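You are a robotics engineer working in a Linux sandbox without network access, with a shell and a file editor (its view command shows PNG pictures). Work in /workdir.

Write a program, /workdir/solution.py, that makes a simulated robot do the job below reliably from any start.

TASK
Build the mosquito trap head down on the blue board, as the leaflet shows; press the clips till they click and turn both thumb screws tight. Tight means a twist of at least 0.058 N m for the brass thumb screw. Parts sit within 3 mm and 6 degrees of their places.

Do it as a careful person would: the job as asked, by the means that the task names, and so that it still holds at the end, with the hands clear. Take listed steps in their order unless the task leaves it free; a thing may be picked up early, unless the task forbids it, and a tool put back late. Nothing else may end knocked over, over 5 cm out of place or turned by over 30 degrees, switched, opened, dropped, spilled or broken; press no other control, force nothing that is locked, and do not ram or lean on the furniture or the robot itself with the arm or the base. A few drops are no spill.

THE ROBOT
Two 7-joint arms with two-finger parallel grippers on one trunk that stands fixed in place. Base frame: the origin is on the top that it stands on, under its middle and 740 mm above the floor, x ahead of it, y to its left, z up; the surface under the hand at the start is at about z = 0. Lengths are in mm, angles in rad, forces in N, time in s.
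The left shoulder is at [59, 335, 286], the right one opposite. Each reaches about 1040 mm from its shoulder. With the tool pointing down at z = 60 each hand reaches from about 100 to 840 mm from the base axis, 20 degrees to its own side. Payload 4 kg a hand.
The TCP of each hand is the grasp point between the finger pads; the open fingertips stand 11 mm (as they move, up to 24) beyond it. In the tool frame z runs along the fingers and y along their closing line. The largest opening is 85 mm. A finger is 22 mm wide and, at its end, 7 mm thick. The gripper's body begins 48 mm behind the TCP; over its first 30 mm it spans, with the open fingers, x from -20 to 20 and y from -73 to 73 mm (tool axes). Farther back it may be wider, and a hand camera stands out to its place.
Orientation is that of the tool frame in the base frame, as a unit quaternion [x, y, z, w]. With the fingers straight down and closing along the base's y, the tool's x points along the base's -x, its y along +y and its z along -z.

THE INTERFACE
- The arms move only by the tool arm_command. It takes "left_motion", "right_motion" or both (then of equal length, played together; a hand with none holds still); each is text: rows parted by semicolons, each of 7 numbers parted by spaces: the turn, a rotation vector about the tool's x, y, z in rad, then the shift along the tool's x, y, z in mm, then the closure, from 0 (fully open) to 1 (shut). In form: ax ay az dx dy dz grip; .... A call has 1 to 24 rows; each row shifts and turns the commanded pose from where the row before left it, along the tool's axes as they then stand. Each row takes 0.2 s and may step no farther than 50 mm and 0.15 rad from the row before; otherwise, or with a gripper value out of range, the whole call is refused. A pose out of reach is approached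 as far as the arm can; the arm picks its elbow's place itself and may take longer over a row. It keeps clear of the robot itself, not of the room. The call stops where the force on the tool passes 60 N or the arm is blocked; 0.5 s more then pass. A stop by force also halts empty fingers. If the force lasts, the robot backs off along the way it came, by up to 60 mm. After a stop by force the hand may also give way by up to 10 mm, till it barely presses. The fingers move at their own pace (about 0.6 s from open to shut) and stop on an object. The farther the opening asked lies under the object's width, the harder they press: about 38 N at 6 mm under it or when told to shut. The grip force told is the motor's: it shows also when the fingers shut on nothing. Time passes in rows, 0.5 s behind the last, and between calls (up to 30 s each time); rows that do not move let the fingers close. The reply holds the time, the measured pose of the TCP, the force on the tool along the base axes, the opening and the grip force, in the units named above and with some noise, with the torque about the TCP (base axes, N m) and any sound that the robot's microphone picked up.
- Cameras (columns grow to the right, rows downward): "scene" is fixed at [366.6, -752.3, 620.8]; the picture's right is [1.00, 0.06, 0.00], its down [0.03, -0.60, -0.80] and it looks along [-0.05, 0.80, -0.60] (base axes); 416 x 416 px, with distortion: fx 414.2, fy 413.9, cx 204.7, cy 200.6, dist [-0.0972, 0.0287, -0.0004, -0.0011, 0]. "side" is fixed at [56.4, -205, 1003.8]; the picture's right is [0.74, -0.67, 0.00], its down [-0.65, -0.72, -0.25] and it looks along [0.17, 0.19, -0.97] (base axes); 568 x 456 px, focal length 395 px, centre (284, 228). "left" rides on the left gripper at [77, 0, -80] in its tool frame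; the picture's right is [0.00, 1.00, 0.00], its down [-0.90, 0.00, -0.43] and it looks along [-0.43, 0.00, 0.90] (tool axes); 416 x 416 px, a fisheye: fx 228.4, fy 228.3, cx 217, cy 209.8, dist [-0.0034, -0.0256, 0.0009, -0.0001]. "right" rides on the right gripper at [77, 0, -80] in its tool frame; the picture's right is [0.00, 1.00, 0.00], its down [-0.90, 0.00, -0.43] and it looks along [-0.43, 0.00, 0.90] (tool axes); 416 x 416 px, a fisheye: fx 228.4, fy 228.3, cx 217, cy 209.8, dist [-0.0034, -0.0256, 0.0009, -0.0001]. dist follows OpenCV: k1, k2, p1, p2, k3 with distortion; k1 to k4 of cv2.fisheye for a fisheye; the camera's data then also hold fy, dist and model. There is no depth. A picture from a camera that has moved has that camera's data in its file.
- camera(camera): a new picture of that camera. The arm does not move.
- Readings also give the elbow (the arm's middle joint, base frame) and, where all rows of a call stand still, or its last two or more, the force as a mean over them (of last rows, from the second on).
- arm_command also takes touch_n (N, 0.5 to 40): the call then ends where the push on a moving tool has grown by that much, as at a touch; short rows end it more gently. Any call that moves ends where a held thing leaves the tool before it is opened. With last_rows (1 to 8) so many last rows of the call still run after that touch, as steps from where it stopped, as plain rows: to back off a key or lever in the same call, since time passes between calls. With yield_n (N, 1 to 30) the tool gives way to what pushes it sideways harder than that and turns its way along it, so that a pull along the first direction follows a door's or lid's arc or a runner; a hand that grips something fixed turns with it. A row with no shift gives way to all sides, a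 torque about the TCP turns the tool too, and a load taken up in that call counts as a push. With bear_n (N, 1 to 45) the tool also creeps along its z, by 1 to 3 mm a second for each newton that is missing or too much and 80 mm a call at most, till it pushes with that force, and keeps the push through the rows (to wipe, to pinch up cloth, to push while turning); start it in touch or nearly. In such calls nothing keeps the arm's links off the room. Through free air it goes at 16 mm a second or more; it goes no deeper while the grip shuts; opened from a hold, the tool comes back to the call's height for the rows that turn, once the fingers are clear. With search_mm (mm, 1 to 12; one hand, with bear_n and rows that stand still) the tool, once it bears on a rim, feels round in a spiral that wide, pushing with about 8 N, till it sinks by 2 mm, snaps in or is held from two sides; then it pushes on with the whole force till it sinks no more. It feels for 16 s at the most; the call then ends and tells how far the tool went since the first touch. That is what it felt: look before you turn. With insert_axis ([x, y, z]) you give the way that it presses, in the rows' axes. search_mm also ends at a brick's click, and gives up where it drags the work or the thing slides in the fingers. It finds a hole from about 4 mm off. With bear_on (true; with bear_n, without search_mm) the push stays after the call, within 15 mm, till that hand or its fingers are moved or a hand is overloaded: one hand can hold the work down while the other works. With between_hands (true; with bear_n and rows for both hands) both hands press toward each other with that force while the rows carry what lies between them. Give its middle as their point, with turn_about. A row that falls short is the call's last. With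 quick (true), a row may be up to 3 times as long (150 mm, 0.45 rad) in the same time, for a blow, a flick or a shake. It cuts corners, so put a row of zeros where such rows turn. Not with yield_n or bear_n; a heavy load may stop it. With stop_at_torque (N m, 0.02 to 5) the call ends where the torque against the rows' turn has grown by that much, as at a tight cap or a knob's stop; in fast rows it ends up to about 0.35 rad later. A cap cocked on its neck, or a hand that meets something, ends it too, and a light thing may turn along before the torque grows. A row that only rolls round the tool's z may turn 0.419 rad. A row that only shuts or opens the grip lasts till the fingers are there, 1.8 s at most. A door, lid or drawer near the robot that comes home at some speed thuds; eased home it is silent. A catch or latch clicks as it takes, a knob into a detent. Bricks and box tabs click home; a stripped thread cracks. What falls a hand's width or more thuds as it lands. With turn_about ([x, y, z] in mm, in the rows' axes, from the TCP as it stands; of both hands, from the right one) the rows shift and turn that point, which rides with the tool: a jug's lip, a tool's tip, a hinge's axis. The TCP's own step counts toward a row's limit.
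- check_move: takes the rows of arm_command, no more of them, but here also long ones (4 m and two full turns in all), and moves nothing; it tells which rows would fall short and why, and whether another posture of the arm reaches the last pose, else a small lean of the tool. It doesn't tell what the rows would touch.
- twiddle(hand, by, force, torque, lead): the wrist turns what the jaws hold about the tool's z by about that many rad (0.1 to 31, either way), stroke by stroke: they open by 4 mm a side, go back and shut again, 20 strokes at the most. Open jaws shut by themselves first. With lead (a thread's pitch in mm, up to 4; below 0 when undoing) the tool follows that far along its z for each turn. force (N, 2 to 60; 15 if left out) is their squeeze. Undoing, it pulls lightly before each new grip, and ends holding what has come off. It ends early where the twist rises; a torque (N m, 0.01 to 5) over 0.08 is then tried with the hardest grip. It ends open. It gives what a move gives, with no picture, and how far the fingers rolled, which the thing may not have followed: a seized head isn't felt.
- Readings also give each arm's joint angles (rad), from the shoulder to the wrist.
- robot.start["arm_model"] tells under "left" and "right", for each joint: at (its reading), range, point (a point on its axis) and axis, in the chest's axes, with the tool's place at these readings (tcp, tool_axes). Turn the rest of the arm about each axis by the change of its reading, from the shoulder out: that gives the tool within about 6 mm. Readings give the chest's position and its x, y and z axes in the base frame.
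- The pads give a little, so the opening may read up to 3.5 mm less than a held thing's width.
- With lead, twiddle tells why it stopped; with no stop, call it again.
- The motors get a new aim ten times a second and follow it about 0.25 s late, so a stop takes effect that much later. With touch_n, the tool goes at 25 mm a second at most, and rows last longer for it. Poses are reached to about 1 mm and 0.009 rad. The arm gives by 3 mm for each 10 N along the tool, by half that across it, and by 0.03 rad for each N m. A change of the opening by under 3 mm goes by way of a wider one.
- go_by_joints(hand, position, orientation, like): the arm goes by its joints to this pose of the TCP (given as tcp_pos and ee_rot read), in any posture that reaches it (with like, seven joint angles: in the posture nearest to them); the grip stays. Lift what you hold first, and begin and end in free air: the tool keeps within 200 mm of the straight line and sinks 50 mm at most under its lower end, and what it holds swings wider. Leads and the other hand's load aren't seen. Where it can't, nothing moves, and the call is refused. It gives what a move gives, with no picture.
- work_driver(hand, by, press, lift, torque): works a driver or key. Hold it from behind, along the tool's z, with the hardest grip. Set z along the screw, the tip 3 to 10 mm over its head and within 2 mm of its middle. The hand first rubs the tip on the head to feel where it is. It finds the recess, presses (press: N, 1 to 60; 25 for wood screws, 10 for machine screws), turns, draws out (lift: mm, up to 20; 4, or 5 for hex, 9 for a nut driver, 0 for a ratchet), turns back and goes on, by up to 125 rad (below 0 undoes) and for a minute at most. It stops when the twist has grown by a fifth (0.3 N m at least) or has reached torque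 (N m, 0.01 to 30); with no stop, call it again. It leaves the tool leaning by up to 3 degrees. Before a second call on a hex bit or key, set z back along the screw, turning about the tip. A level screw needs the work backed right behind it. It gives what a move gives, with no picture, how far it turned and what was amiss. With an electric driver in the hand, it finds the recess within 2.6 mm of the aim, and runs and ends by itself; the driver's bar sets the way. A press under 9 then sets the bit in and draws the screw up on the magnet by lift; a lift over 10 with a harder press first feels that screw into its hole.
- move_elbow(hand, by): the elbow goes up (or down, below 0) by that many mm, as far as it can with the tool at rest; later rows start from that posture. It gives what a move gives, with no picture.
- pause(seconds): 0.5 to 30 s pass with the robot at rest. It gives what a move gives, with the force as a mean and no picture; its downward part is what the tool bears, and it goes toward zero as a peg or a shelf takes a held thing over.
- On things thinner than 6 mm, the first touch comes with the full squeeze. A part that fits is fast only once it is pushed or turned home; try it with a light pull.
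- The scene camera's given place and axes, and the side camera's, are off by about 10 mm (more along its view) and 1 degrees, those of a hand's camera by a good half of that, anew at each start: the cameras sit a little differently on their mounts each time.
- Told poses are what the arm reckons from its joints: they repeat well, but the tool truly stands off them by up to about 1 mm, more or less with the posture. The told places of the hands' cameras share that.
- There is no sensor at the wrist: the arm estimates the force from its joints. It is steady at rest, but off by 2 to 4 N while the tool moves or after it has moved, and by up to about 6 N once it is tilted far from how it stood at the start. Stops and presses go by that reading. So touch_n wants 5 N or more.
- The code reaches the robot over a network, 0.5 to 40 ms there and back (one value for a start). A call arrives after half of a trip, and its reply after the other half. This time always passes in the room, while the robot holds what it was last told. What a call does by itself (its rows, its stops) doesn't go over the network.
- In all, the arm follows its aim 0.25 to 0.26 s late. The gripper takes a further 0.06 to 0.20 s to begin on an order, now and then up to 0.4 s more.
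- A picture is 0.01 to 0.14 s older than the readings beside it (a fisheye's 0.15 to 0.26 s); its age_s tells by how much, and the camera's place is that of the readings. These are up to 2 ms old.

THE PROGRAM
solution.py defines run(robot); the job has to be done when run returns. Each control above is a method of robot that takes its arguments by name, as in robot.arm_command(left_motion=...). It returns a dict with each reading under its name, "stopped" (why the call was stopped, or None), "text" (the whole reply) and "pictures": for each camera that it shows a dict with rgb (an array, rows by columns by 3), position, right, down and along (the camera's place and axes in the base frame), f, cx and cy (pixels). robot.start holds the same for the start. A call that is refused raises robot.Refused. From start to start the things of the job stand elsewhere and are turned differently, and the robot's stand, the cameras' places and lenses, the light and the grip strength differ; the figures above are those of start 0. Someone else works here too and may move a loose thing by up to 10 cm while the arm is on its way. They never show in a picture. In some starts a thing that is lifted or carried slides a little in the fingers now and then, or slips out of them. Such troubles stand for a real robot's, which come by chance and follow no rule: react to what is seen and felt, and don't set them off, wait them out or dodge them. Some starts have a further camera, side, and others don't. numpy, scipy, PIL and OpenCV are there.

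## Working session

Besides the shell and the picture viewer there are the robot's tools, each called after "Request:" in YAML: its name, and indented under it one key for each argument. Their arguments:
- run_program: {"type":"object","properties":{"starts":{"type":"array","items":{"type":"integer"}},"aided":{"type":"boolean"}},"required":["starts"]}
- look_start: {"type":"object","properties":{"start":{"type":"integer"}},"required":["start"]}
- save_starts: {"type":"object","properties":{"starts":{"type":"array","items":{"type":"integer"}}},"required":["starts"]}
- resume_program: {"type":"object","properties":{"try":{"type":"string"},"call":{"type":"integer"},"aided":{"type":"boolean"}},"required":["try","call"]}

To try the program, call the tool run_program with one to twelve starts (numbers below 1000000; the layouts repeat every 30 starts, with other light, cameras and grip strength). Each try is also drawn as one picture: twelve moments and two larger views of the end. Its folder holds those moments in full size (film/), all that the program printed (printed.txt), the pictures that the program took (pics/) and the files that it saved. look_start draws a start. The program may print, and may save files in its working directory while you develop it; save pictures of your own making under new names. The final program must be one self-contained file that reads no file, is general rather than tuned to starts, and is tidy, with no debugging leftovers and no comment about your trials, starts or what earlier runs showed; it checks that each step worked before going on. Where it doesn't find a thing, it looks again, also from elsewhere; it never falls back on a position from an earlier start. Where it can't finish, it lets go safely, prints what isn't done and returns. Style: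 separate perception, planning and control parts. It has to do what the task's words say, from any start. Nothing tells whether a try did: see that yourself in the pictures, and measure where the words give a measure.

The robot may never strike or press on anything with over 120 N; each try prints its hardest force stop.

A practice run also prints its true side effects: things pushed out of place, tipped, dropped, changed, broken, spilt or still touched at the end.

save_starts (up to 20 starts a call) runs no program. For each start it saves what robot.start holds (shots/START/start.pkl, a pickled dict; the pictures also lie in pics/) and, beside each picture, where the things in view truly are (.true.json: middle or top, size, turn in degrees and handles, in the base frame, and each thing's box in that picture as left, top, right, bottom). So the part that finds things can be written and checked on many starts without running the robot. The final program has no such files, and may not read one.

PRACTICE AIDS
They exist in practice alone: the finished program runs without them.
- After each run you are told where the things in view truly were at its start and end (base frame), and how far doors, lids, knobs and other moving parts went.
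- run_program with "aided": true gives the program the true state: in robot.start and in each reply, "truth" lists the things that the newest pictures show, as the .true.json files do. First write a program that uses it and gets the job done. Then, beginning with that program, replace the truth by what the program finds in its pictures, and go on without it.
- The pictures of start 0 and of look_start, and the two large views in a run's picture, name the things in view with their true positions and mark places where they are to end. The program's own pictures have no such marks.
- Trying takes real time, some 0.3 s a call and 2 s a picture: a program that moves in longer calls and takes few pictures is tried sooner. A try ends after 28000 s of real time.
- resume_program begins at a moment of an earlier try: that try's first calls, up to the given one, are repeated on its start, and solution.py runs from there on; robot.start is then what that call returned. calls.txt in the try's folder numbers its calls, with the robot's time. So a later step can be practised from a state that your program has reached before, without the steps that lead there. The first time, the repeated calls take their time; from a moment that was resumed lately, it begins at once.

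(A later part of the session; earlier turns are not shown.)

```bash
        """Points round the ends of all its solids."""
        return np.vstack([apply(where, lifted(contour(solid.level(solid.section, share), 25, 45)[0] + solid.at, z))
                          for solid, where in self.solids for share, z in enumerate(solid.heights)])

    def hides(self, points, eye):
        """Which of the points the shape''')
s=s.replace("from dataclasses import dataclass, field, replace\n","from dataclasses import dataclass\nfrom functools import cached_property\n")
open('a_geometry.py','w').write(s)
E
cat > e_control.py <<'E'
# ======================================================================================
# Control: the arms
# ======================================================================================

class Trouble(Exception):
    """A step went wrong."""


class Dropped(Trouble):
    """The part is no longer in the fingers."""


class Arm:
    """One arm with its gripper and camera. Rows are relative, so it keeps track of its aim."""

    def __init__(self, robot, name, sounds):
        self.robot, self.name, self.sounds = robot, name, sounds
        self.side = 1 if name == "left" else -1
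        self.shoulder = np.add(robot.start["chest position"], (59, 335 * self.side, 0))
        self.reading = robot.start
        self.aim = self.pose
        self.closure = max(0.0, 1 - self.opening / 85)
        self.mount = CAMERA_IN_TOOL

    @property
    def pose(self):
        matrix = pose(*self.reading[f"{self.name}_tcp_pos"])
        matrix[:3, :3] = Rotation.from_quat(self.reading[f"{self.name}_ee_rot"]).as_matrix()
        return matrix

    @property
    def opening(self):
        return self.reading[f"{self.name}_grip_width"]

    @property
    def push(self):
        """The upward force on the tool."""
        return self.reading[f"{self.name}_contact_force"][2]

    def holds(self, width):
        return -min(3.6, 0.6 * width) < self.opening - width < 2.5

    def call(self, control, **arguments):
        reply = getattr(self.robot, control)(**arguments)
        self.sounds += [line for line in reply["text"].splitlines() if line.startswith("heard")]
        if f"{self.name}_tcp_pos" in reply:
            self.reading = reply
        return reply

    def _motion(self, rows):
        return {f"{self.name}_motion": "; ".join(" ".join(f"{value:.5f}" for value in row) for row in rows)}

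    def _rows(self, poses, pace, turn=0.14):
        rows, aim = [], self.aim
        for goal in poses:
            spin = Rotation.from_matrix(aim[:3, :3].T @ goal[:3, :3]).as_rotvec()
            shift = goal[:3, 3] - aim[:3, 3]
            count = int(np.ceil(max(np.linalg.norm(shift) / pace, np.linalg.norm(spin) / turn) - 1e-6))
            for k in range(count):
                axes = aim[:3, :3] @ Rotation.from_rotvec(spin * k / count).as_matrix()
                rows.append([*spin / count, *axes.T @ shift / count, self.closure])
            aim = goal
        return rows

    def send(self, rows, **options):
        """Plays rows. Returns whether they ended at a touch that was asked for."""
        for first in range(0, len(rows), 24):
            reply = self.call("arm_command", **self._motion(rows[first:first + 24]), **options)
            if reply["stopped"] or "out of reach" in reply["text"]:
                self.aim = self.pose
                if "left the tool" in reply["text"]:
                    raise Dropped("it slipped out of the fingers")
                if "as much as was asked" in reply["text"]:
                    return True
                raise Trouble(f"the {self.name} arm was stopped: {reply['stopped'] or 'out of reach'}")
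        return False

    def move(self, *poses, pace=45.0, settle=0, **options):
        rows = self._rows(poses, pace) + [[0] * 6 + [self.closure]] * settle
        self.aim = poses[-1]
        touched = self.send(rows, **options)
        if settle and not touched:
            error = inverse(self.aim) @ self.pose
            spin = np.degrees(Rotation.from_matrix(error[:3, :3]).as_rotvec())
            self.aim = self.aim @ nudge([*0.4 * error[:3, 3], *0.5 * spin])
        return touched

    def rise(self, by, **options):
        return self.move(pose(z=by) @ self.aim, **options)

    def reaches(self, *poses):
        """Whether the arm can follow a short list of poses."""
        rows = self._rows(poses, 1000, 1.0)
        return not rows or "short" not in self.call("check_move", **self._motion(rows))["text"]

    def open_to(self, width):
        closure = float(np.clip(1 - width / 85, 0, 1))
        if abs(closure - self.closure) > 1e-3:
            self.closure = closure
            self.move(self.aim, settle=1)

    def raise_elbow(self):
        self.call("move_elbow", hand=self.name, by=100)

    def elbow_is_out(self):
        return self.side * (self.reading[f"{self.name}_elbow"][1] - self.shoulder[1]) > 125

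    def view_of(self, picture):
        return View(picture, self.pose[:3, 3], self.opening, self.mount)

    def look(self):
        return self.view_of(self.call("camera", camera=self.name)["pictures"][self.name])

    def stroke(self, width, sink):
        """Grips lightly, turns clockwise as far as the wrist goes, opens and turns back."""
        light, self.closure = 1 - (width - 2.5) / 85, 1 - (width + 8) / 85
        self.aim = self.aim @ pose(z=sink)
        self.send([[0, 0, 0, 0, 0, sink, light]] + [[0, 0, STROKE / 10, 0, 0, 0, light]] * 10
                  + [[0] * 6 + [self.closure]] + [[0, 0, -STROKE / 10, 0, 0, 0, self.closure]] * 10)

    def twist_tight(self):
        """Turns what is between the fingers a little further. Returns whether it has come tight."""
        reply = self.call("twiddle", hand=self.name, by=3, force=15, torque=TIGHT_TWIST, lead=THREAD_PITCH)
        self.aim, self.closure = self.pose, 1 - self.opening / 85
        if "hold nothing" in reply["text"]:
            raise Trouble("the screw is not between the fingers")
        return "rose to the torque" in reply["text"]


STROKE = 4.1            # rad
TIGHT_TWIST = 0.12      # N m; twice what counts as tight, and well short of stripping the thread


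E
cat > f_job.py <<'E'
# ======================================================================================
# Control: the job
# ======================================================================================

SURE = 0.36             # the quality from which a fit is believed
ATTEMPTS = 5


def levelled(where):
    """A pose without the slight tilt that is only measuring noise."""
    return pose(*where[:3, 3], yaw_of(where)) if tilt_of(where) < 2.5 else where


def gap_between(part, one, other):
    """How far a part's farthest point lies apart in two poses."""
    turn = wrap(yaw_of(one) - yaw_of(other), part.period) if part.period else 0
    return np.linalg.norm(one[:3, 3] - other[:3, 3]) + abs(np.radians(turn)) * part.size[0]


class Builder:
    """Finds the parts and fits them one by one, checking each step."""

    def __init__(self, robot):
        self.robot, self.sounds = robot, []
        self.arms = {arm.side: arm for arm in (Arm(robot, name, self.sounds) for name in ("left", "right"))}
        self.planner = None
        self.loose = []             # the things that wait on the board
        self.trap = None
        self.fitted = 0             # how many of the seats are filled
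        self.at_work = None         # the arm that last measured the trap; the other is parked
        self.load = None            # the thing in its fingers, with its pose in the tool frame

    def build(self):
        self.survey()
        for part, seat in SEATS:
            for attempt in range(1, ATTEMPTS + 1):
                try:
                    self.install(part, seat)
                    break
                except Trouble as trouble:
                    print(f"{part.name}: {trouble}")
                    if attempt == ATTEMPTS:
                        raise
                    self.let_go()
            self.fitted += 1

    # ---- Getting about

    def things(self):
        return self.loose + [self.trap] * bool(self.trap)

    def travel(self, arm, goal, pace=45.0):
        probes = gripper_probes(max(arm.opening, 85 * (1 - arm.closure)))
        if self.load:
            probes = np.vstack([probes, self.load.hull()])
        arm.move(*self.planner.route(arm.aim, goal, probes, self.things()), pace=pace, settle=2)

    def park(self, arm):
        low, high = self.planner.board
        middle = (low + high) / 2
        self.travel(arm, tool_of([middle[0] + 50, middle[1] + 300 * arm.side, 260, 0, 0, 0]))

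    def take_turn(self, arm):
        """Makes way for an arm, which then measures the trap with its own camera."""
        if self.at_work is not arm:
            self.park(self.arms[-arm.side])
            self.at_work = arm
            self.measure_trap(arm)
        if arm.elbow_is_out():
            arm.raise_elbow()

    # ---- Finding things

    def survey(self):
        """Finds the board, calibrates both cameras over it and lists what lies on it."""
        arms = self.arms.values()
        board = find_board([arm.view_of(self.robot.start["pictures"][arm.name]) for arm in arms])
        if board is None:
            for arm in arms:
                arm.move(tool_of([400, 200 * arm.side, 350, 0, 0, 0]), settle=2)
            board = find_board([arm.look() for arm in arms])
        if board is None:
            raise Trouble("the blue board is not in sight")
        self.planner = Planner({arm.side: arm.shoulder for arm in arms}, board)
        middle, half = board.mean(0), (board[1] - board[0]) / 2
        views = []
        for arm in arms:
            arm.move(tool_of([middle[0] + 55, middle[1] + 0.6 * half[1] * arm.side, 220, 0, 0, 0]), settle=2)
            arm.raise_elbow()
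            self.calibrate(arm)
            views.append(arm.look())
        found = [(each, part) for view in views for part in PARTS.values()
                 for each in search(view, part, self.in_sight(view, BOARD_TOP + part.raised),
                                    np.eye(4), part.period)]
        for each, part in sorted(found, key=lambda pair: -pair[0].quality):
            thing = Thing(part, levelled(each.pose))
            if (each.quality > SURE + 0.08 and not self.taken(thing)
                    and sum(other.part is part for other in self.loose) < part.count):
                self.loose.append(thing)
        self.trap = self.next_thing(PARTS["head"])
        self.loose.remove(self.trap)

    def calibrate(self, arm):
        for shift in (0, -60, -60):
            arm.move(pose(x=shift / 2, y=shift * arm.side) @ arm.aim, settle=2)
            views = []
            for opening in (30, 58, 85):
                arm.open_to(opening)
                views.append(arm.look())
            mount, support = calibrate(views)
            if support > 0.6:
                arm.mount = mount
                return
        raise Trouble(f"the {arm.name} camera does not show its gripper")

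    def in_sight(self, view, z, reach=260):
        low, high = self.planner.board
        return [tile for tile in tiles(low, high, z) if np.abs(tile[:2] - view.tool[:2, 3]).max() < reach]

    def taken(self, thing):
        """Whether something else is known to be where a thing seems to be."""
        return any(np.linalg.norm((thing.middle - other.middle)[:2])
                   < max(16, min(thing.part.size[:2]) + min(other.part.size[:2]) - 8)
                   for other in self.things())

    def pick_out(self, view, part):
        """The best match for a part in a view that is not another, known thing."""
        fits = search(view, part, self.in_sight(view, BOARD_TOP + part.raised), np.eye(4), part.period)
        things = [Thing(part, levelled(each.pose)) for each in fits if each.quality > SURE + 0.08]
        return next((thing for thing in things if not self.taken(thing)), None)

    def hunt(self, part, near):
        """Looks for a part from several places, the nearest first."""
        low, high = self.planner.board
        places = [(x, y) for x in np.linspace(low[0], high[0], 5)[1::2] for y in np.linspace(low[1], high[1], 9)[1::2]]
        for place in [near, *sorted(places, key=lambda each: np.linalg.norm(np.subtract(each, near)))]:
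            arm = self.arms[1 if place[1] > 0 else -1]
            tool = self.planner.over(arm.side, (*place, BOARD_TOP), 190)
            if tool is not None:
                if self.at_work is not arm:
                    self.park(self.arms[-arm.side])
                    self.at_work = None
                arm.open_to(85)
                self.travel(arm, tool)
                thing = self.pick_out(arm.look(), part)
                if thing:
                    return thing
        raise Trouble(f"the {part.name} is nowhere to be seen")

    def next_thing(self, part):
        """A loose thing of a kind; it is looked for if none is known."""
        known = [thing for thing in self.loose if thing.part is part]
        if not known:
            near = self.at_work.pose[:2, 3] if self.at_work else self.planner.board.mean(0)
            known = [self.hunt(part, near)]
            self.loose += known
        return min(known, key=lambda thing: thing.middle[0] + thing.middle[1] / 10)

    def look_at_trap(self, arm, top):
        arm.open_to(70)
        self.travel(arm, self.planner.over(arm.side, (*self.trap.pose[:2, 3], top), 69))
        return arm.look()

    def measure_trap(self, arm, view=None):
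        view = view or self.look_at_trap(arm, self.trap.hull()[:, 2].max())
        found = fit(view, self.trap.shape, self.trap.pose, (3, 3, 0.7, 0.3, 0.3, 2))
        if found.quality < SURE:
            raise Trouble("the trap is not where it was")
        self.trap.pose = pose(*found.pose[:2, 3], BOARD_TOP, yaw_of(found.pose))
        if not self.fitted:
            self.trap.pose = plus_end(view, self.trap.pose)

    # ---- Fitting one part

    def install(self, part, seat):
        if not self.at_work:
            self.take_turn(self.arms[1 if self.next_thing(part).middle[1] > 0 else -1])
        thing, grasp = self.approach(part, seat)
        arm = self.arms[grasp.side]
        self.pick(arm, thing, grasp)
        heard = len(self.sounds)
        self.set_down(arm, part, grasp)
        if part.name == "screw":
            self.screw_in(seat)
        elif part.press and not any("snap" in sound for sound in self.sounds[heard:]):
            self.click(arm, part, grasp)
        self.confirm(self.at_work, part, seat)

    def choose(self, thing, seat):
        others = [other for other in self.loose if other is not thing]
        for grasp in self.planner.grasps(thing, seat, self.trap, others)[:12]:
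            pick, place = thing.pose @ grasp.tool, self.trap.pose @ grasp.seat @ grasp.tool
            if self.arms[grasp.side].reaches(pose(z=APPROACH) @ pick, pick, pose(z=60) @ place, place):
                return grasp
        raise Trouble("no grasp of it is in reach")

    def approach(self, part, seat):
        """Brings the open hand over a part, till it is seen to lie still where it was expected."""
        for _ in range(8):
            thing = self.next_thing(part)
            grasp = self.choose(thing, seat)
            arm = self.arms[grasp.side]
            self.take_turn(arm)
            arm.open_to(part.width + APPROACH_SPARE)
            self.travel(arm, pose(z=APPROACH) @ thing.pose @ grasp.tool)
            view = arm.look()
            found = fit(view, part.shape, thing.pose, (4, 4, 0.7, 0.5, 0.5, 4))
            if found.quality > SURE:
                before, thing.pose = thing.pose, levelled(found.pose)
                if gap_between(part, before, thing.pose) < 5:
                    return thing, grasp
            else:
                self.loose.remove(thing)
                self.loose.append(self.pick_out(view, part) or self.hunt(part, thing.middle[:2]))
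        raise Trouble("it does not lie still")

    def pick(self, arm, thing, grasp):
        part, goal = thing.part, thing.pose @ grasp.tool
        arm.move(pose(z=APPROACH - 12) @ goal, pace=12)
        if arm.move(goal, pace=5, settle=1, touch_n=8):
            raise Trouble("the fingers met something on the way down")
        view = arm.look()
        found = fit(view, part.shape, thing.pose, (2, 2, 0.3, 0.3, 0.3, 2))
        if found.quality < SURE - 0.06 or gap_between(part, found.pose, thing.pose) > 4:
            raise Trouble("it is not between the fingers")
        arm.open_to(part.width - 10)
        if not arm.holds(part.width):
            raise Trouble(f"the fingers shut to {arm.opening} mm on it")
        offset = apply(inverse(view.tool) @ found.pose, grasp.pinch) - apply(inverse(grasp.tool), grasp.pinch)
        self.loose.remove(thing)
        self.load = Thing(part, pose(offset[0], 0, offset[2]) @ inverse(grasp.tool))
        arm.rise(20, pace=8)

    def measure_load(self, arm, grasp):
        """Looks how the part lies in the fingers, and where the trap is beyond it."""
        part, view = self.load.part, arm.look()
        if not arm.holds(part.width):
            raise Dropped("it slipped out of the fingers")
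        pivot = view.tool @ pose(*apply(self.load.pose, grasp.pinch))
        small = part.size[0] < 10
        spread = (0.35, 0.4, 1.2, 0.7, 1.0, 1.5) if small else (1.5, 0.6, 1.5, 1.0, 2.0, 2.0)
        found = fit(view, part.shape, view.tool @ self.load.pose, spread, pivot)
        if found.quality < SURE:
            found = fit(view, part.shape, view.tool @ self.load.pose, (4, 0.7, 4, 2, 8, 4), pivot)
        if found.quality > SURE - 0.06:
            self.load.pose = inverse(view.tool) @ found.pose
        view.obstacles.append((part.shape, view.tool @ self.load.pose))
        found = fit(view, self.trap.shape, self.trap.pose, (1.2, 1.2, 0.3, 0.2, 0.2, 0.7))
        if found.points > 130 and found.support > 0.55:
            self.trap.pose = pose(*found.pose[:2, 3], BOARD_TOP, yaw_of(found.pose))

    def set_down(self, arm, part, grasp):
        """Carries the part over its seat, lowers it gently and lets it go."""
        def at(height):
            return pose(z=height) @ self.trap.pose @ grasp.seat @ inverse(self.load.pose)

        self.travel(arm, at(part.entry), pace=35)
        for _ in range(3):
            self.measure_load(arm, grasp)
            arm.move(at(part.entry - 2), at(part.gap + 10), pace=6)
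            arm.move(at(part.gap), pace=1.5, touch_n=5)
            if arm.pose[2, 3] < at(part.gap + 2.5)[2, 3] + 2 * (part.name == "screw"):
                break
            arm.move(at(part.entry), pace=6, settle=2)
        else:
            raise Trouble("it does not go into its seat")
        arm.open_to(part.width + part.spare)
        self.load = None

    def click(self, arm, part, grasp):
        """Presses the part with the shut fingertips, a millimetre at a time, till it clicks."""
        face, most = part.press
        spot = grasp.pinch if part.name == "cage" else (0, 0)
        point = apply(self.trap.pose @ grasp.seat, (*spot[:2], face))
        top = apply(self.trap.pose @ grasp.seat, (0, 0, part.size[2]))[2]
        arm.rise(max(top, self.trap.hull()[:, 2].max()) + 12 + fingertip(0) - arm.aim[2, 3], pace=15)
        arm.open_to(0)
        yaw = wrap(yaw_of(self.trap.pose), 90) + (wrap(angles_of(arm.aim)[3], 180) // 45 in (1, -2)) * 90 * arm.side * (part.name == "cage")
        start = self.planner.over(arm.side, point, fingertip(0) + part.gap + 2.5, yaw)
        arm.move(pose(z=max(0, arm.aim[2, 3] - start[2, 3])) @ start, pace=30)
        arm.move(start, pace=10, settle=2)
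        rest, heard = arm.push, len(self.sounds)
        for _ in range(18):
            arm.rise(-1)
            if len(self.sounds) > heard or arm.push - rest > most:
                break
        arm.rise(20, pace=10)
        if not any("snap" in sound for sound in self.sounds[heard:]):
            raise Trouble("it does not click")

    def screw_in(self, seat):
        """Runs a screw down by long light strokes and then twists it tight."""
        part, arm = PARTS["screw"], self.arms[-1]
        travel = THREAD_PITCH * THREAD_TURNS
        if self.at_work is not arm:
            self.at_work.rise(30)
            self.take_turn(arm)
        tool = tool_of([*apply(self.trap.pose @ seat, (0, 0, part.tip + travel + fingertip(part.width))), 0, 0, 0])
        if np.abs(angles_of(arm.aim) - angles_of(tool)).max() > 4:
            arm.open_to(part.width + APPROACH_SPARE)
            self.travel(arm, pose(z=20) @ tool)
        arm.move(tool, pace=5, settle=1)
        strokes = int(np.ceil(2 * np.pi * THREAD_TURNS / STROKE))
        for _ in range(strokes):
            arm.stroke(part.width, travel / strokes)
        tight = any(arm.twist_tight() for _ in range(8))
        arm.rise(25, pace=10)
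        if not tight:
            raise Trouble("it does not come tight")

    def confirm(self, arm, part, seat):
        """Checks in a picture that the part sits in its seat, and adds it to the trap."""
        expected = self.trap.pose @ seat
        view = self.look_at_trap(arm, max(self.trap.hull()[:, 2].max(), expected[2, 3] + part.size[2]))
        view.obstacles.append((self.trap.shape, self.trap.pose))
        found = fit(view, part.shape, expected, (1.5, 1.5, 1.5, 1.5, 1.5, 2))
        view.obstacles.pop()
        error = inverse(expected) @ found.pose
        if found.quality < SURE or np.abs(error[:3, 3]).max() > 4 or tilt_of(error) > 4:
            raise Trouble("it does not sit in its seat")
        self.trap = Thing(self.trap.part, self.trap.pose,
                          Shape.joined((self.trap.shape, np.eye(4)), (part.shape, seat)))
        found = fit(view, self.trap.shape, self.trap.pose, (2, 2, 0.7, 0.3, 0.3, 1.5))
        self.trap.pose = pose(*found.pose[:2, 3], BOARD_TOP, yaw_of(found.pose))

    # ---- Ending

    def let_go(self):
        """Frees the working hand and lifts it clear."""
        arm = self.at_work
        if arm:
            self.load = None
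            arm.open_to(min(85, arm.opening + 10))
            arm.rise(40, pace=15)

    def withdraw(self):
        self.let_go()
        if self.planner:
            for arm in self.arms.values():
                self.park(arm)


def run(robot):
    builder = Builder(robot)
    try:
        builder.build()
    except (Trouble, robot.Refused) as trouble:
        missing = ", ".join(part.name for part, _ in SEATS[builder.fitted:])
        print(f"Not finished ({trouble}). Still to fit: {missing}.")
    else:
        print("The trap is built.")
    builder.withdraw()
E
cd ../dev; cat > wrap.py <<'E'


# ---- development logging
import json as _json, time as _time, traceback as _tb, sys as _sys
def _log(*a):
    with open('log.txt', 'a') as f: f.write(' '.join(' '.join(map(str, a)).split()) + '\n')
def _p(T): return '(%.1f %.1f %.1f y%.1f t%.1f)' % (*T[:3, 3], yaw_of(T), tilt_of(T))
def _names():
    f, out = _sys._getframe(2), []
    while f:
        if isinstance(f.f_locals.get('self'), Builder): out.append(f.f_code.co_name)
        f = f.f_back
    return out
_call = Arm.call
_count = [0]
def _logged(self, control, **kw):
    r = _call(self, control, **kw); who = (_names() or [''])[0]; _count[0] += 1
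    known = ('clock', 'left_', 'right_', 'chest', 'left joints', 'right joints')
    extra = [l[:22] if 'as much as was asked' in l else l for l in r['text'].split('\n') if l and not l.startswith(known) and control != 'camera' and 'every row' not in l]
    if control == 'camera':
        T = r.get('truth'); T = T['things'] if isinstance(T, dict) else T
        with open('looks.txt', 'a') as f: f.write(_json.dumps(dict(tag=who, call=_count[0], cam=self.name, p=self.pose[:3, 3].tolist(), w=float(self.opening), mount=self.mount.tolist(), truth=T), default=lambda a: np.asarray(a).tolist()) + '\n')
        _log('#%d' % _count[0], 'LOOK', who)
    elif control != 'check_move' or extra:
        a = angles_of(self.pose)
        _log('#%d %.1f' % (_count[0], self.reading['clock']), self.name[0], who, control if control != 'arm_command' else '', '(%.1f %.1f %.1f | %.0f %.0f %.0f)' % tuple(a), 'e', np.round((self.pose - self.aim)[:3, 3], 1), 'F', np.round(self.reading[self.name + '_contact_force'], 1), 'w', self.opening, 'el', int(self.reading[self.name + '_elbow'][1]), extra or '')
    return r
Arm.call = _logged
_fit = fit
def fit(view, shape, where, spread, frame=None):
    f = _fit(view, shape, where, spread, frame); who = _sys._getframe(1).f_code.co_name
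    if isinstance(_sys._getframe(1).f_locals.get('self'), Builder):
        n = next((p.name for p in PARTS.values() if p.shape is shape), 'trap')
        _log('  FIT', who, n, _p(f.pose), 'd', np.round((f.pose - where)[:3, 3], 1), 's%.2f p%.2f n%d q%.2f' % (f.support, f.paint, f.points, f.quality))
    return f
def _note(name, after=None):
    inner = getattr(Builder, name)
    def outer(self, *a, **k):
        if not after: _log('==', name, *[getattr(x, 'name', '') for x in a], 'cpu %.0f' % _time.process_time())
        try: r = inner(self, *a, **k)
        except Trouble as t: _log('!!', name, t); raise
        if after: _log('--', name, after(self, r))
        return r
    setattr(Builder, name, outer)
_note('install')
_note('survey', lambda s, r: [np.round(s.planner.board).tolist()] + [t.part.name + _p(t.pose) for t in s.things()])
_note('hunt', lambda s, r: r and _p(r.pose))
_note('pick_out', lambda s, r: r and _p(r.pose))
_run = run
def run(robot):
    try: _run(robot)
    except Exception: _log(_tb.format_exc()); raise
E
cat > build.py <<'E'
import glob,sys
s=''.join(open(f).read() for f in sorted(glob.glob('/workdir/src/[a-z]_*.py')))
if 'final' not in sys.argv: s+=open('/workdir/dev/wrap.py').read()
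open('/workdir/solution.py','w').write(s); compile(s,'s','exec'); print(len(s.splitlines()),'lines')
E
python build.py; cat > p1.py <<'E'
from lib import *
import time
pl=Planner({1:np.array([59,335,286.]),-1:np.array([59,-335,286.])},np.array([[197,-388],[503,388.]]))
loose=[Thing(PARTS[n],T) for n in HOME for T in HOME[n]]; trap=loose.pop(0)
for part,seat in SEATS:
    th=min([t for t in loose if t.part is part],key=lambda t:t.middle[0]+t.middle[1]/10); loose.remove(th); t=time.time()
    G=pl.grasps(th,seat,trap,loose); g=G[0]; pick=th.pose@g.tool; place=trap.pose@g.seat@g.tool
    R=pl.route(pose(z=20)@pick,pose(z=part.entry)@place,np.vstack([gripper_probes(part.width),apply(inverse(g.tool),part.shape.hull)]),loose+[trap])
    print(f'{part.name:8s}',g.side,angles_of(pick).round(),angles_of(place).round(),len(G),round(time.time()-t,1),'clr',round(pl.clearance(pick,part.width+16,loose+[trap]),1),round(pl.clearance(place,part.width+part.spare,[trap]),1),[int(r[2,3]) for r in R])
    trap=Thing(trap.part,trap.pose,Shape.joined((trap.shape,np.eye(4)),(part.shape,seat)))
E
python p1.py
```

```text
1352 lines
cell     1 [248. 150.  43.  90. -10.   0.] [300. -80.  47.  90. -10.   0.] 4 0.0 clr 6.7 3.7 [80, 80, 80, 80, 80, 101, 101, 101, 101, 101, 101, 72]
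disc     1 [330. 169.  45.   0.  -0.   0.] [300. -78.  69.   0.  -0.   0.] 5 0.3 clr 10.4 9.5 [103, 103, 83, 83, 104, 104, 104, 104, 104, 104, 104, 85]
dome     1 [470.  42.  44.   0.  -0.   0.] [300. -78.  71.   0.  -0.   0.] 5 0.3 clr 9.2 6.5 [99, 99, 99, 107, 107, 107, 107, 107, 107, 107, 98]
post     1 [267. 232.  61.   0.  10.   0.] [ 302. -124.   89.    0.   10.    0.] 4 0.0 clr 9.0 6.0 [116, 116, 98, 98, 98, 98, 98, 103, 133, 133, 133, 133, 133, 133, 133, 133, 105]
post     1 [268. 277.  61.   0.  15.   0.] [303. -32.  90.   0.  15.   0.] 4 0.0 clr 23.2 6.0 [98, 98, 98, 98, 98, 98, 98, 98, 98, 115, 145, 145, 145, 145, 105]
housing  1 [445. 266.  60.   0.  -0.   0.] [300. -24. 117.   0.  -0.   0.] 5 0.0 clr 24.0 16.2 [98, 98, 98, 98, 102, 115, 145, 145, 145, 145, 145, 145, 145, 145, 137]
fan      1 [360. 312.  38.   0.  -0.   0.] [300. -78. 107.   0.  -0.   0.] 4 0.0 clr 8.7 6.7 [75, 75, 75, 78, 84, 89, 94, 99, 105, 117, 147, 152, 152, 152, 152, 152, 152, 141]
cover    -1 [ 282. -238.   81.    0.   10.    0.] [302. -78. 164.   0.  10.   0.] 4 0.1 clr 33.0 33.5 [189, 189, 189, 189, 189, 189, 189, 189, 179]
screw    -1 [475. -68.  61.   0.  -0.   0.] [ 259. -119.  147.    0.   -0.    0.] 5 0.4 clr 14.1 14.1 [137, 167, 197, 220, 220, 220, 220, 220, 220, 220, 166]
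screw    -1 [475. -18.  61.   0.  -0.   0.] [341. -37. 147.   0.  -0.   0.] 5 0.4 clr 20.0 14.1 [120, 150, 180, 210, 220, 220, 220, 166]
cage     -1 [ 435. -232.   80.    0.   -0.    0.] [ 300. -132.  178.    0.   -0.    0.] 4 0.1 clr 36.0 16.5 [241, 241, 241, 241, 241, 241, 241, 241, 194]
plate    -1 [ 435. -321.   45.    0.   -0.    0.] [300. -78. 197.   0.  -0.   0.] 4 0.1 clr 13.0 20.5 [83, 101, 131, 161, 191, 221, 221, 221, 221, 221, 221, 221, 221, 213]
foot     -1 [ 243. -333.   41.    0.   20.    0.] [ 268. -115.  201.    0.   20.    0.] 5 0.2 clr 3.6 3.5 [79, 103, 133, 163, 177, 207, 231, 231, 231, 231, 216]
foot     -1 [ 275. -369.   41.    0.   15.    0.] [266. -41. 201.   0.  15.   0.] 5 0.2 clr 3.9 3.7 [79, 83, 94, 110, 140, 170, 200, 230, 233, 233, 233, 233, 233, 233, 233, 216]
foot     -1 [ 308. -333.   41.    0.   10.    0.] [ 339. -115.  201.    0.   10.    0.] 5 0.2 clr 4.1 3.9 [79, 106, 136, 166, 196, 226, 233, 233, 233, 233, 216]
foot     -1 [ 340. -369.   40.    0.   -0.    0.] [337. -41. 199.   0.  -0.   0.] 5 0.2 clr 4.5 4.3 [77, 82, 93, 108, 138, 168, 198, 228, 232, 232, 232, 232, 232, 232, 232, 215]
```

```bash
cd /workdir; wc -l src/*.py dev/wrap.py; grep -nE "^(def|class) " solution.py | awk -F'[ (:]' '{print $3}' | sort | uniq -d
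```

```text
  240 src/a_geometry.py
  148 src/b_models.py
  287 src/c_perception.py
  140 src/d_planning.py
  133 src/e_control.py
  352 src/f_job.py
   52 dev/wrap.py
 1352 total
fit
run
```

Request:
run_program:
  starts: [1]

```text
start 1: the program ran to its end; ended at 129 s after 118 calls; force stops 0; side effects: none; picture: runs/024_start1/film.png
truly, at the start (base frame, mm): small square fan middle [360.0, 312.0, 20.0], turned -90.0 degrees; funnel cover middle [280.0, -238.0, 42.0], turned -90.0 degrees; lithium cell middle [248.0, 152.0, 21.0], turned -90.0 degrees; round led disc middle [330.0, 169.0, 22.0], turned -90.0 degrees; purple light dome middle [470.0, 42.0, 25.0], turned -90.0 degrees; side post middle [265.0, 232.0, 30.0], turned -90.0 degrees; side post middle [265.0, 277.0, 30.0], turned -90.0 degrees; fan housing middle [445.0, 212.0, 31.0], turned -90.0 degrees; brass thumb screw middle [475.0, -18.0, 31.0], turned -90.0 degrees; brass thumb screw middle [475.0, -68.0, 31.0], turned -90.0 degrees; grey catch cage middle [435.0, -178.0, 41.0], turned -90.0 degrees; studded bottom plate middle [435.0, -321.0, 22.0], turned -90.0 degrees; rubber foot middle [238.0, -333.0, 19.0], turned -90.0 degrees; rubber foot middle [272.0, -369.0, 19.0], turned -90.0 degrees; rubber foot middle [306.0, -333.0, 19.0], turned -90.0 degrees; rubber foot middle [340.0, -369.0, 19.0], turned -90.0 degrees
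truly, at the end (base frame, mm): small square fan middle [360.0, 312.0, 20.0], turned -90.0 degrees; funnel cover middle [280.0, -238.0, 42.0], turned -90.0 degrees; lithium cell middle [300.0, -78.0, 26.0], turned -90.0 degrees; round led disc middle [300.0, -78.0, 46.0], turned -90.0 degrees; purple light dome middle [411.0, -11.0, 25.0], turned -86.0 degrees; side post middle [265.0, 232.0, 30.0], turned -90.0 degrees; side post middle [265.0, 277.0, 30.0], turned -90.0 degrees; fan housing middle [445.0, 212.0, 31.0], turned -90.0 degrees; brass thumb screw middle [475.0, -18.0, 31.0], turned -90.0 degrees; brass thumb screw middle [475.0, -68.0, 31.0], turned -90.0 degrees; grey catch cage middle [435.0, -178.0, 41.0], turned -90.0 degrees; studded bottom plate middle [435.0, -321.0, 22.0], turned -90.0 degrees; rubber foot middle [238.0, -333.0, 19.0], turned -90.0 degrees; rubber foot middle [272.0, -369.0, 19.0], turned -90.0 degrees; rubber foot middle [306.0, -333.0, 19.0], turned -90.0 degrees; rubber foot middle [340.0, -369.0, 19.0], turned -90.0 degrees
dome: no grasp of it is in reach
dome: no grasp of it is in reach
dome: no grasp of it is in reach
dome: no grasp of it is in reach
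dome: no grasp of it is in reach
Not finished (no grasp of it is in reach). Still to fit: dome, post, post, housing, fan, cover, screw, screw, cage, plate, foot, foot, foot, foot.
```

```bash
cd /workdir; cat runs/024_start1/log.txt | cut -c1-260 | tail -60; wc -l src/*.py
```

```text
#72 100.5 l click (300.7 -78.4 93.0 | 0 1 0) e [-1.2 0.4 0.7] F [ 0.8 0.6 -0.2] w 0.0 el 139
#73 101.2 l click (300.7 -78.4 92.9 | 0 0 0) e [0.3 0.1 0.3] F [ 0.8 1.6 -0.7] w 0.0 el 140
#74 102.3 l click (300.1 -78.5 85.6 | 0 0 0) e [-0.3 0. 0.1] F [-1.3 1.9 -1.1] w 0.0 el 136
#75 103.0 l click (300.1 -78.8 84.4 | 0 0 0) e [-0.2 -0.3 -0.2] F [-1.7 2.8 -1.1] w 0.0 el 136
#76 103.7 l click (300.3 -78.4 83.2 | 0 0 0) e [ 0. 0.1 -0.4] F [-0.2 0.9 -1.5] w 0.0 el 136
#77 104.4 l click (300.1 -78.3 82.0 | 0 0 0) e [-0.2 0.2 -0.6] F [-0.6 1.9 -0.4] w 0.0 el 135
#78 105.1 l click (300.1 -78.4 81.0 | 0 0 0) e [-0.2 0.1 -0.6] F [ 0.7 1.5 -0.8] w 0.0 el 135
#79 105.8 l click (300.1 -78.5 80.8 | 0 0 0) e [-0.2 0. 0.2] F [-0.2 1.4 -0.2] w 0.0 el 133
#80 106.5 l click (299.9 -78.4 79.9 | 0 0 0) e [-0.4 0.1 0.3] F [-2.1 1.4 0.2] w 0.0 el 134 ['heard: snap']
#81 107.4 l click (300.3 -78.1 99.7 | 0 0 0) e [0. 0.4 0.1] F [-0.2 2.1 -1.5] w 0.0 el 143
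#82 108.7 l look_at_trap (300.3 -78.1 99.4 | 0 0 0) e [ 0. 0.4 -0.2] F [-0.8 1.7 -1.5] w 70.5 el 143
#83 110.0 l travel (300.6 -78.4 125.0 | 0 -0 0) e [ 0.2 0.1 -0.1] F [ 0.1 1. -1.1] w 70.5 el 154
#84 LOOK look_at_trap
FIT confirm disc (300.5 -77.9 35.6 y0.2 t0.3) d [ 0.1 0.6 -0.5] s0.83 p0.97 n121 q0.83
FIT confirm trap (300.9 -77.9 11.2 y0.1 t0.1) d [ 0.5 0.7 -0.8] s0.80 p0.91 n328 q0.80
== install dome cpu 27
#86 111.5 l approach (300.6 -78.3 124.8 | 0 -0 0) e [ 0.1 0.2 -0.3] F [ 0.2 -0.2 -1.4] w 60.3 el 154
#87 114.4 l travel (472.0 43.0 89.0 | 0 -0 0) e [ 0.7 -0.3 -0.2] F [ 0. 1.9 -0.5] w 60.3 el 221
#88 LOOK approach
FIT approach dome (474.7 39.8 12.5 y-0.2 t0.0) d [ 3.4 -3.5 0.1] s0.09 p0.00 n92 q0.02
-- pick_out (411.7 -11.0 11.1 y0.4 t0.0)
#89 41.3 r choose check_move (407.4 -308.3 260.4 | 0 -0 0) e [-0.4 -0.2 0.2] F [-1.1 2.1 -1.1] w 85.2 el -374 ['right hand would fall short: row 1, 2 (row 1: the arm would meet the other arm; short by 17.0 mm and 0.0 rad; another posture of the arm reaches the
#90 41.3 r choose check_move (407.4 -308.3 260.4 | 0 -0 0) e [-0.4 -0.2 0.2] F [-1.1 2.1 -1.1] w 85.2 el -374 ['right hand would fall short: row 1, 2 (row 1: the arm would meet the other arm; short by 17.0 mm and 0.017 rad; another posture of the arm reaches t
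#91 41.3 r choose check_move (407.4 -308.3 260.4 | 0 -0 0) e [-0.4 -0.2 0.2] F [-1.1 2.1 -1.1] w 85.2 el -374 ['right hand would fall short: row 1, 2 (row 1: the arm would meet the other arm; short by 17.0 mm and 0.0 rad; another posture of the arm reaches the
#92 41.3 r choose check_move (407.4 -308.3 260.4 | 0 -0 0) e [-0.4 -0.2 0.2] F [-1.1 2.1 -1.1] w 85.2 el -374 ['right hand would fall short: row 1, 2 (row 1: the arm would meet the other arm; short by 17.0 mm and 0.0 rad; another posture of the arm reaches the
!! install no grasp of it is in reach
#93 116.0 l let_go (472.0 42.9 89.2 | 0 -0 0) e [ 0.4 -0.3 0.1] F [ 1.2 1.9 -1.1] w 70.5 el 221
#94 117.1 l let_go (471.4 43.2 129.1 | -0 -0 0) e [-0.4 0.1 -0.1] F [-1.4 0.9 -0.1] w 70.5 el 234
== install dome cpu 28
#95 41.3 r choose check_move (407.4 -308.3 260.4 | 0 -0 0) e [-0.4 -0.2 0.2] F [-1.1 2.1 -1.1] w 85.2 el -374 ['right hand would fall short: row 1, 2, 3 (row 1: the arm would meet the other arm; short by 26.0 mm and 0.0 rad; another posture of the arm reaches 
#96 41.3 r choose check_move (407.4 -308.3 260.4 | 0 -0 0) e [-0.4 -0.2 0.2] F [-1.1 2.1 -1.1] w 85.2 el -374 ['right hand would fall short: row 1, 2, 3 (row 1: the arm would meet the other arm; short by 26.0 mm and 0.017 rad; another posture of the arm reache
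#97 41.3 r choose check_move (407.4 -308.3 260.4 | 0 -0 0) e [-0.4 -0.2 0.2] F [-1.1 2.1 -1.1] w 85.2 el -374 ['right hand would fall short: row 1, 2, 3 (row 1: the arm would meet the other arm; short by 26.0 mm and 0.0 rad; another posture of the arm reaches 
#98 41.3 r choose check_move (407.4 -308.3 260.4 | 0 -0 0) e [-0.4 -0.2 0.2] F [-1.1 2.1 -1.1] w 85.2 el -374 ['right hand would fall short: row 1, 2, 3 (row 1: the arm would meet the other arm; short by 26.0 mm and 0.0 rad; another posture of the arm reaches 
!! install no grasp of it is in reach
#99 118.3 l let_go (471.4 43.0 128.8 | -0 -0 0) e [-0.4 -0.1 -0.4] F [-0.7 0.9 -1.1] w 80.4 el 233
#100 119.5 l let_go (471.7 43.4 169.3 | 0 -0 -0) e [0.1 0.4 0.3] F [ 0.2 1.8 -1.6] w 80.4 el 244
== install dome cpu 28
#101 41.3 r choose check_move (407.4 -308.3 260.4 | 0 -0 0) e [-0.4 -0.2 0.2] F [-1.1 2.1 -1.1] w 85.2 el -374 ['right hand would fall short: row 1, 2, 3 (row 1: the arm would meet the other arm; short by 37.0 mm and 0.0 rad; another posture of the arm reaches
#102 41.3 r choose check_move (407.4 -308.3 260.4 | 0 -0 0) e [-0.4 -0.2 0.2] F [-1.1 2.1 -1.1] w 85.2 el -374 ['right hand would fall short: row 1, 2, 3 (row 1: the arm would meet the other arm; short by 37.0 mm and 0.035 rad; another posture of the arm reach
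#103 41.3 r choose check_move (407.4 -308.3 260.4 | 0 -0 0) e [-0.4 -0.2 0.2] F [-1.1 2.1 -1.1] w 85.2 el -374 ['right hand would fall short: row 1, 2, 3 (row 1: the arm would meet the other arm; short by 37.0 mm and 0.0 rad; another posture of the arm reaches
#104 41.3 r choose check_move (407.4 -308.3 260.4 | 0 -0 0) e [-0.4 -0.2 0.2] F [-1.1 2.1 -1.1] w 85.2 el -374 ['right hand would fall short: row 1, 2, 3 (row 1: the arm would meet the other arm; short by 37.0 mm and 0.0 rad; another posture of the arm reaches
!! install no grasp of it is in reach
#105 120.7 l let_go (471.7 43.3 169.0 | 0 -0 0) e [ 0.1 0.3 -0. ] F [-0.9 1.9 -1.5] w 85.2 el 243
#106 121.8 l let_go (471.7 43.2 208.8 | -0 -0 -0) e [ 0. 0.1 -0.2] F [ 0.6 2.1 -0.6] w 85.2 el 251
== install dome cpu 29
#107 41.3 r choose check_move (407.4 -308.3 260.4 | 0 -0 0) e [-0.4 -0.2 0.2] F [-1.1 2.1 -1.1] w 85.2 el -374 ['right hand would fall short: row 1, 2, 3 (row 1: the arm would meet the other arm; short by 25.0 mm and 0.0 rad; another posture of the arm reaches
#108 41.3 r choose check_move (407.4 -308.3 260.4 | 0 -0 0) e [-0.4 -0.2 0.2] F [-1.1 2.1 -1.1] w 85.2 el -374 ['right hand would fall short: row 1, 2, 3 (row 1: the arm would meet the other arm; short by 40.0 mm and 0.035 rad; another posture of the arm reach
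#109 41.3 r choose check_move (407.4 -308.3 260.4 | 0 -0 0) e [-0.4 -0.2 0.2] F [-1.1 2.1 -1.1] w 85.2 el -374 ['right hand would fall short: row 1, 2, 3 (row 1: the arm would meet the other arm; short by 25.0 mm and 0.0 rad; another posture of the arm reaches
#110 41.3 r choose check_move (407.4 -308.3 260.4 | 0 -0 0) e [-0.4 -0.2 0.2] F [-1.1 2.1 -1.1] w 85.2 el -374 ['right hand would fall short: row 1, 2, 3 (row 1: the arm would meet the other arm; short by 25.0 mm and 0.0 rad; another posture of the arm reaches
!! install no grasp of it is in reach
#111 123.3 l let_go (471.4 43.7 249.4 | 0 -0 -0) e [-0.3 0.6 0.4] F [-0.6 1.2 -1.8] w 85.2 el 256
== install dome cpu 29
#112 41.3 r choose check_move (407.4 -308.3 260.4 | 0 -0 0) e [-0.4 -0.2 0.2] F [-1.1 2.1 -1.1] w 85.2 el -374 ['right hand would fall short: row 1, 2, 3 (row 1: the arm would meet the other arm; short by 43.0 mm and 0.0 rad; another posture of the arm reaches
#113 41.3 r choose check_move (407.4 -308.3 260.4 | 0 -0 0) e [-0.4 -0.2 0.2] F [-1.1 2.1 -1.1] w 85.2 el -374 ['right hand would fall short: row 1, 2, 3 (row 1: the arm would meet the other arm; short by 44.0 mm and 0.035 rad; another posture of the arm reach
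#114 41.3 r choose check_move (407.4 -308.3 260.4 | 0 -0 0) e [-0.4 -0.2 0.2] F [-1.1 2.1 -1.1] w 85.2 el -374 ['right hand would fall short: row 1, 2, 3 (row 1: the arm would meet the other arm; short by 43.0 mm and 0.0 rad; another posture of the arm reaches
#115 41.3 r choose check_move (407.4 -308.3 260.4 | 0 -0 0) e [-0.4 -0.2 0.2] F [-1.1 2.1 -1.1] w 85.2 el -374 ['right hand would fall short: row 1, 2, 3 (row 1: the arm would meet the other arm; short by 43.0 mm and 0.0 rad; another posture of the arm reaches
!! install no grasp of it is in reach
#116 124.8 l let_go (471.9 43.9 288.8 | -0 -0 -0) e [ 0.2 0.8 -0.2] F [-0.9 1.6 -0.8] w 85.2 el 258
#117 128.1 l travel (408.6 292.3 259.1 | -0 -0 -0) e [ 0.6 0.3 -0.9] F [0.1 2.3 0.5] w 85.2 el 346
#118 129.4 r travel (407.5 -308.1 260.2 | 0 -0 0) e [-0.5 -0.1 0.2] F [-0.3 0.6 0.3] w 85.2 el -374
  240 src/a_geometry.py
  148 src/b_models.py
  287 src/c_perception.py
  140 src/d_planning.py
  133 src/e_control.py
  352 src/f_job.py
 1300 total
```

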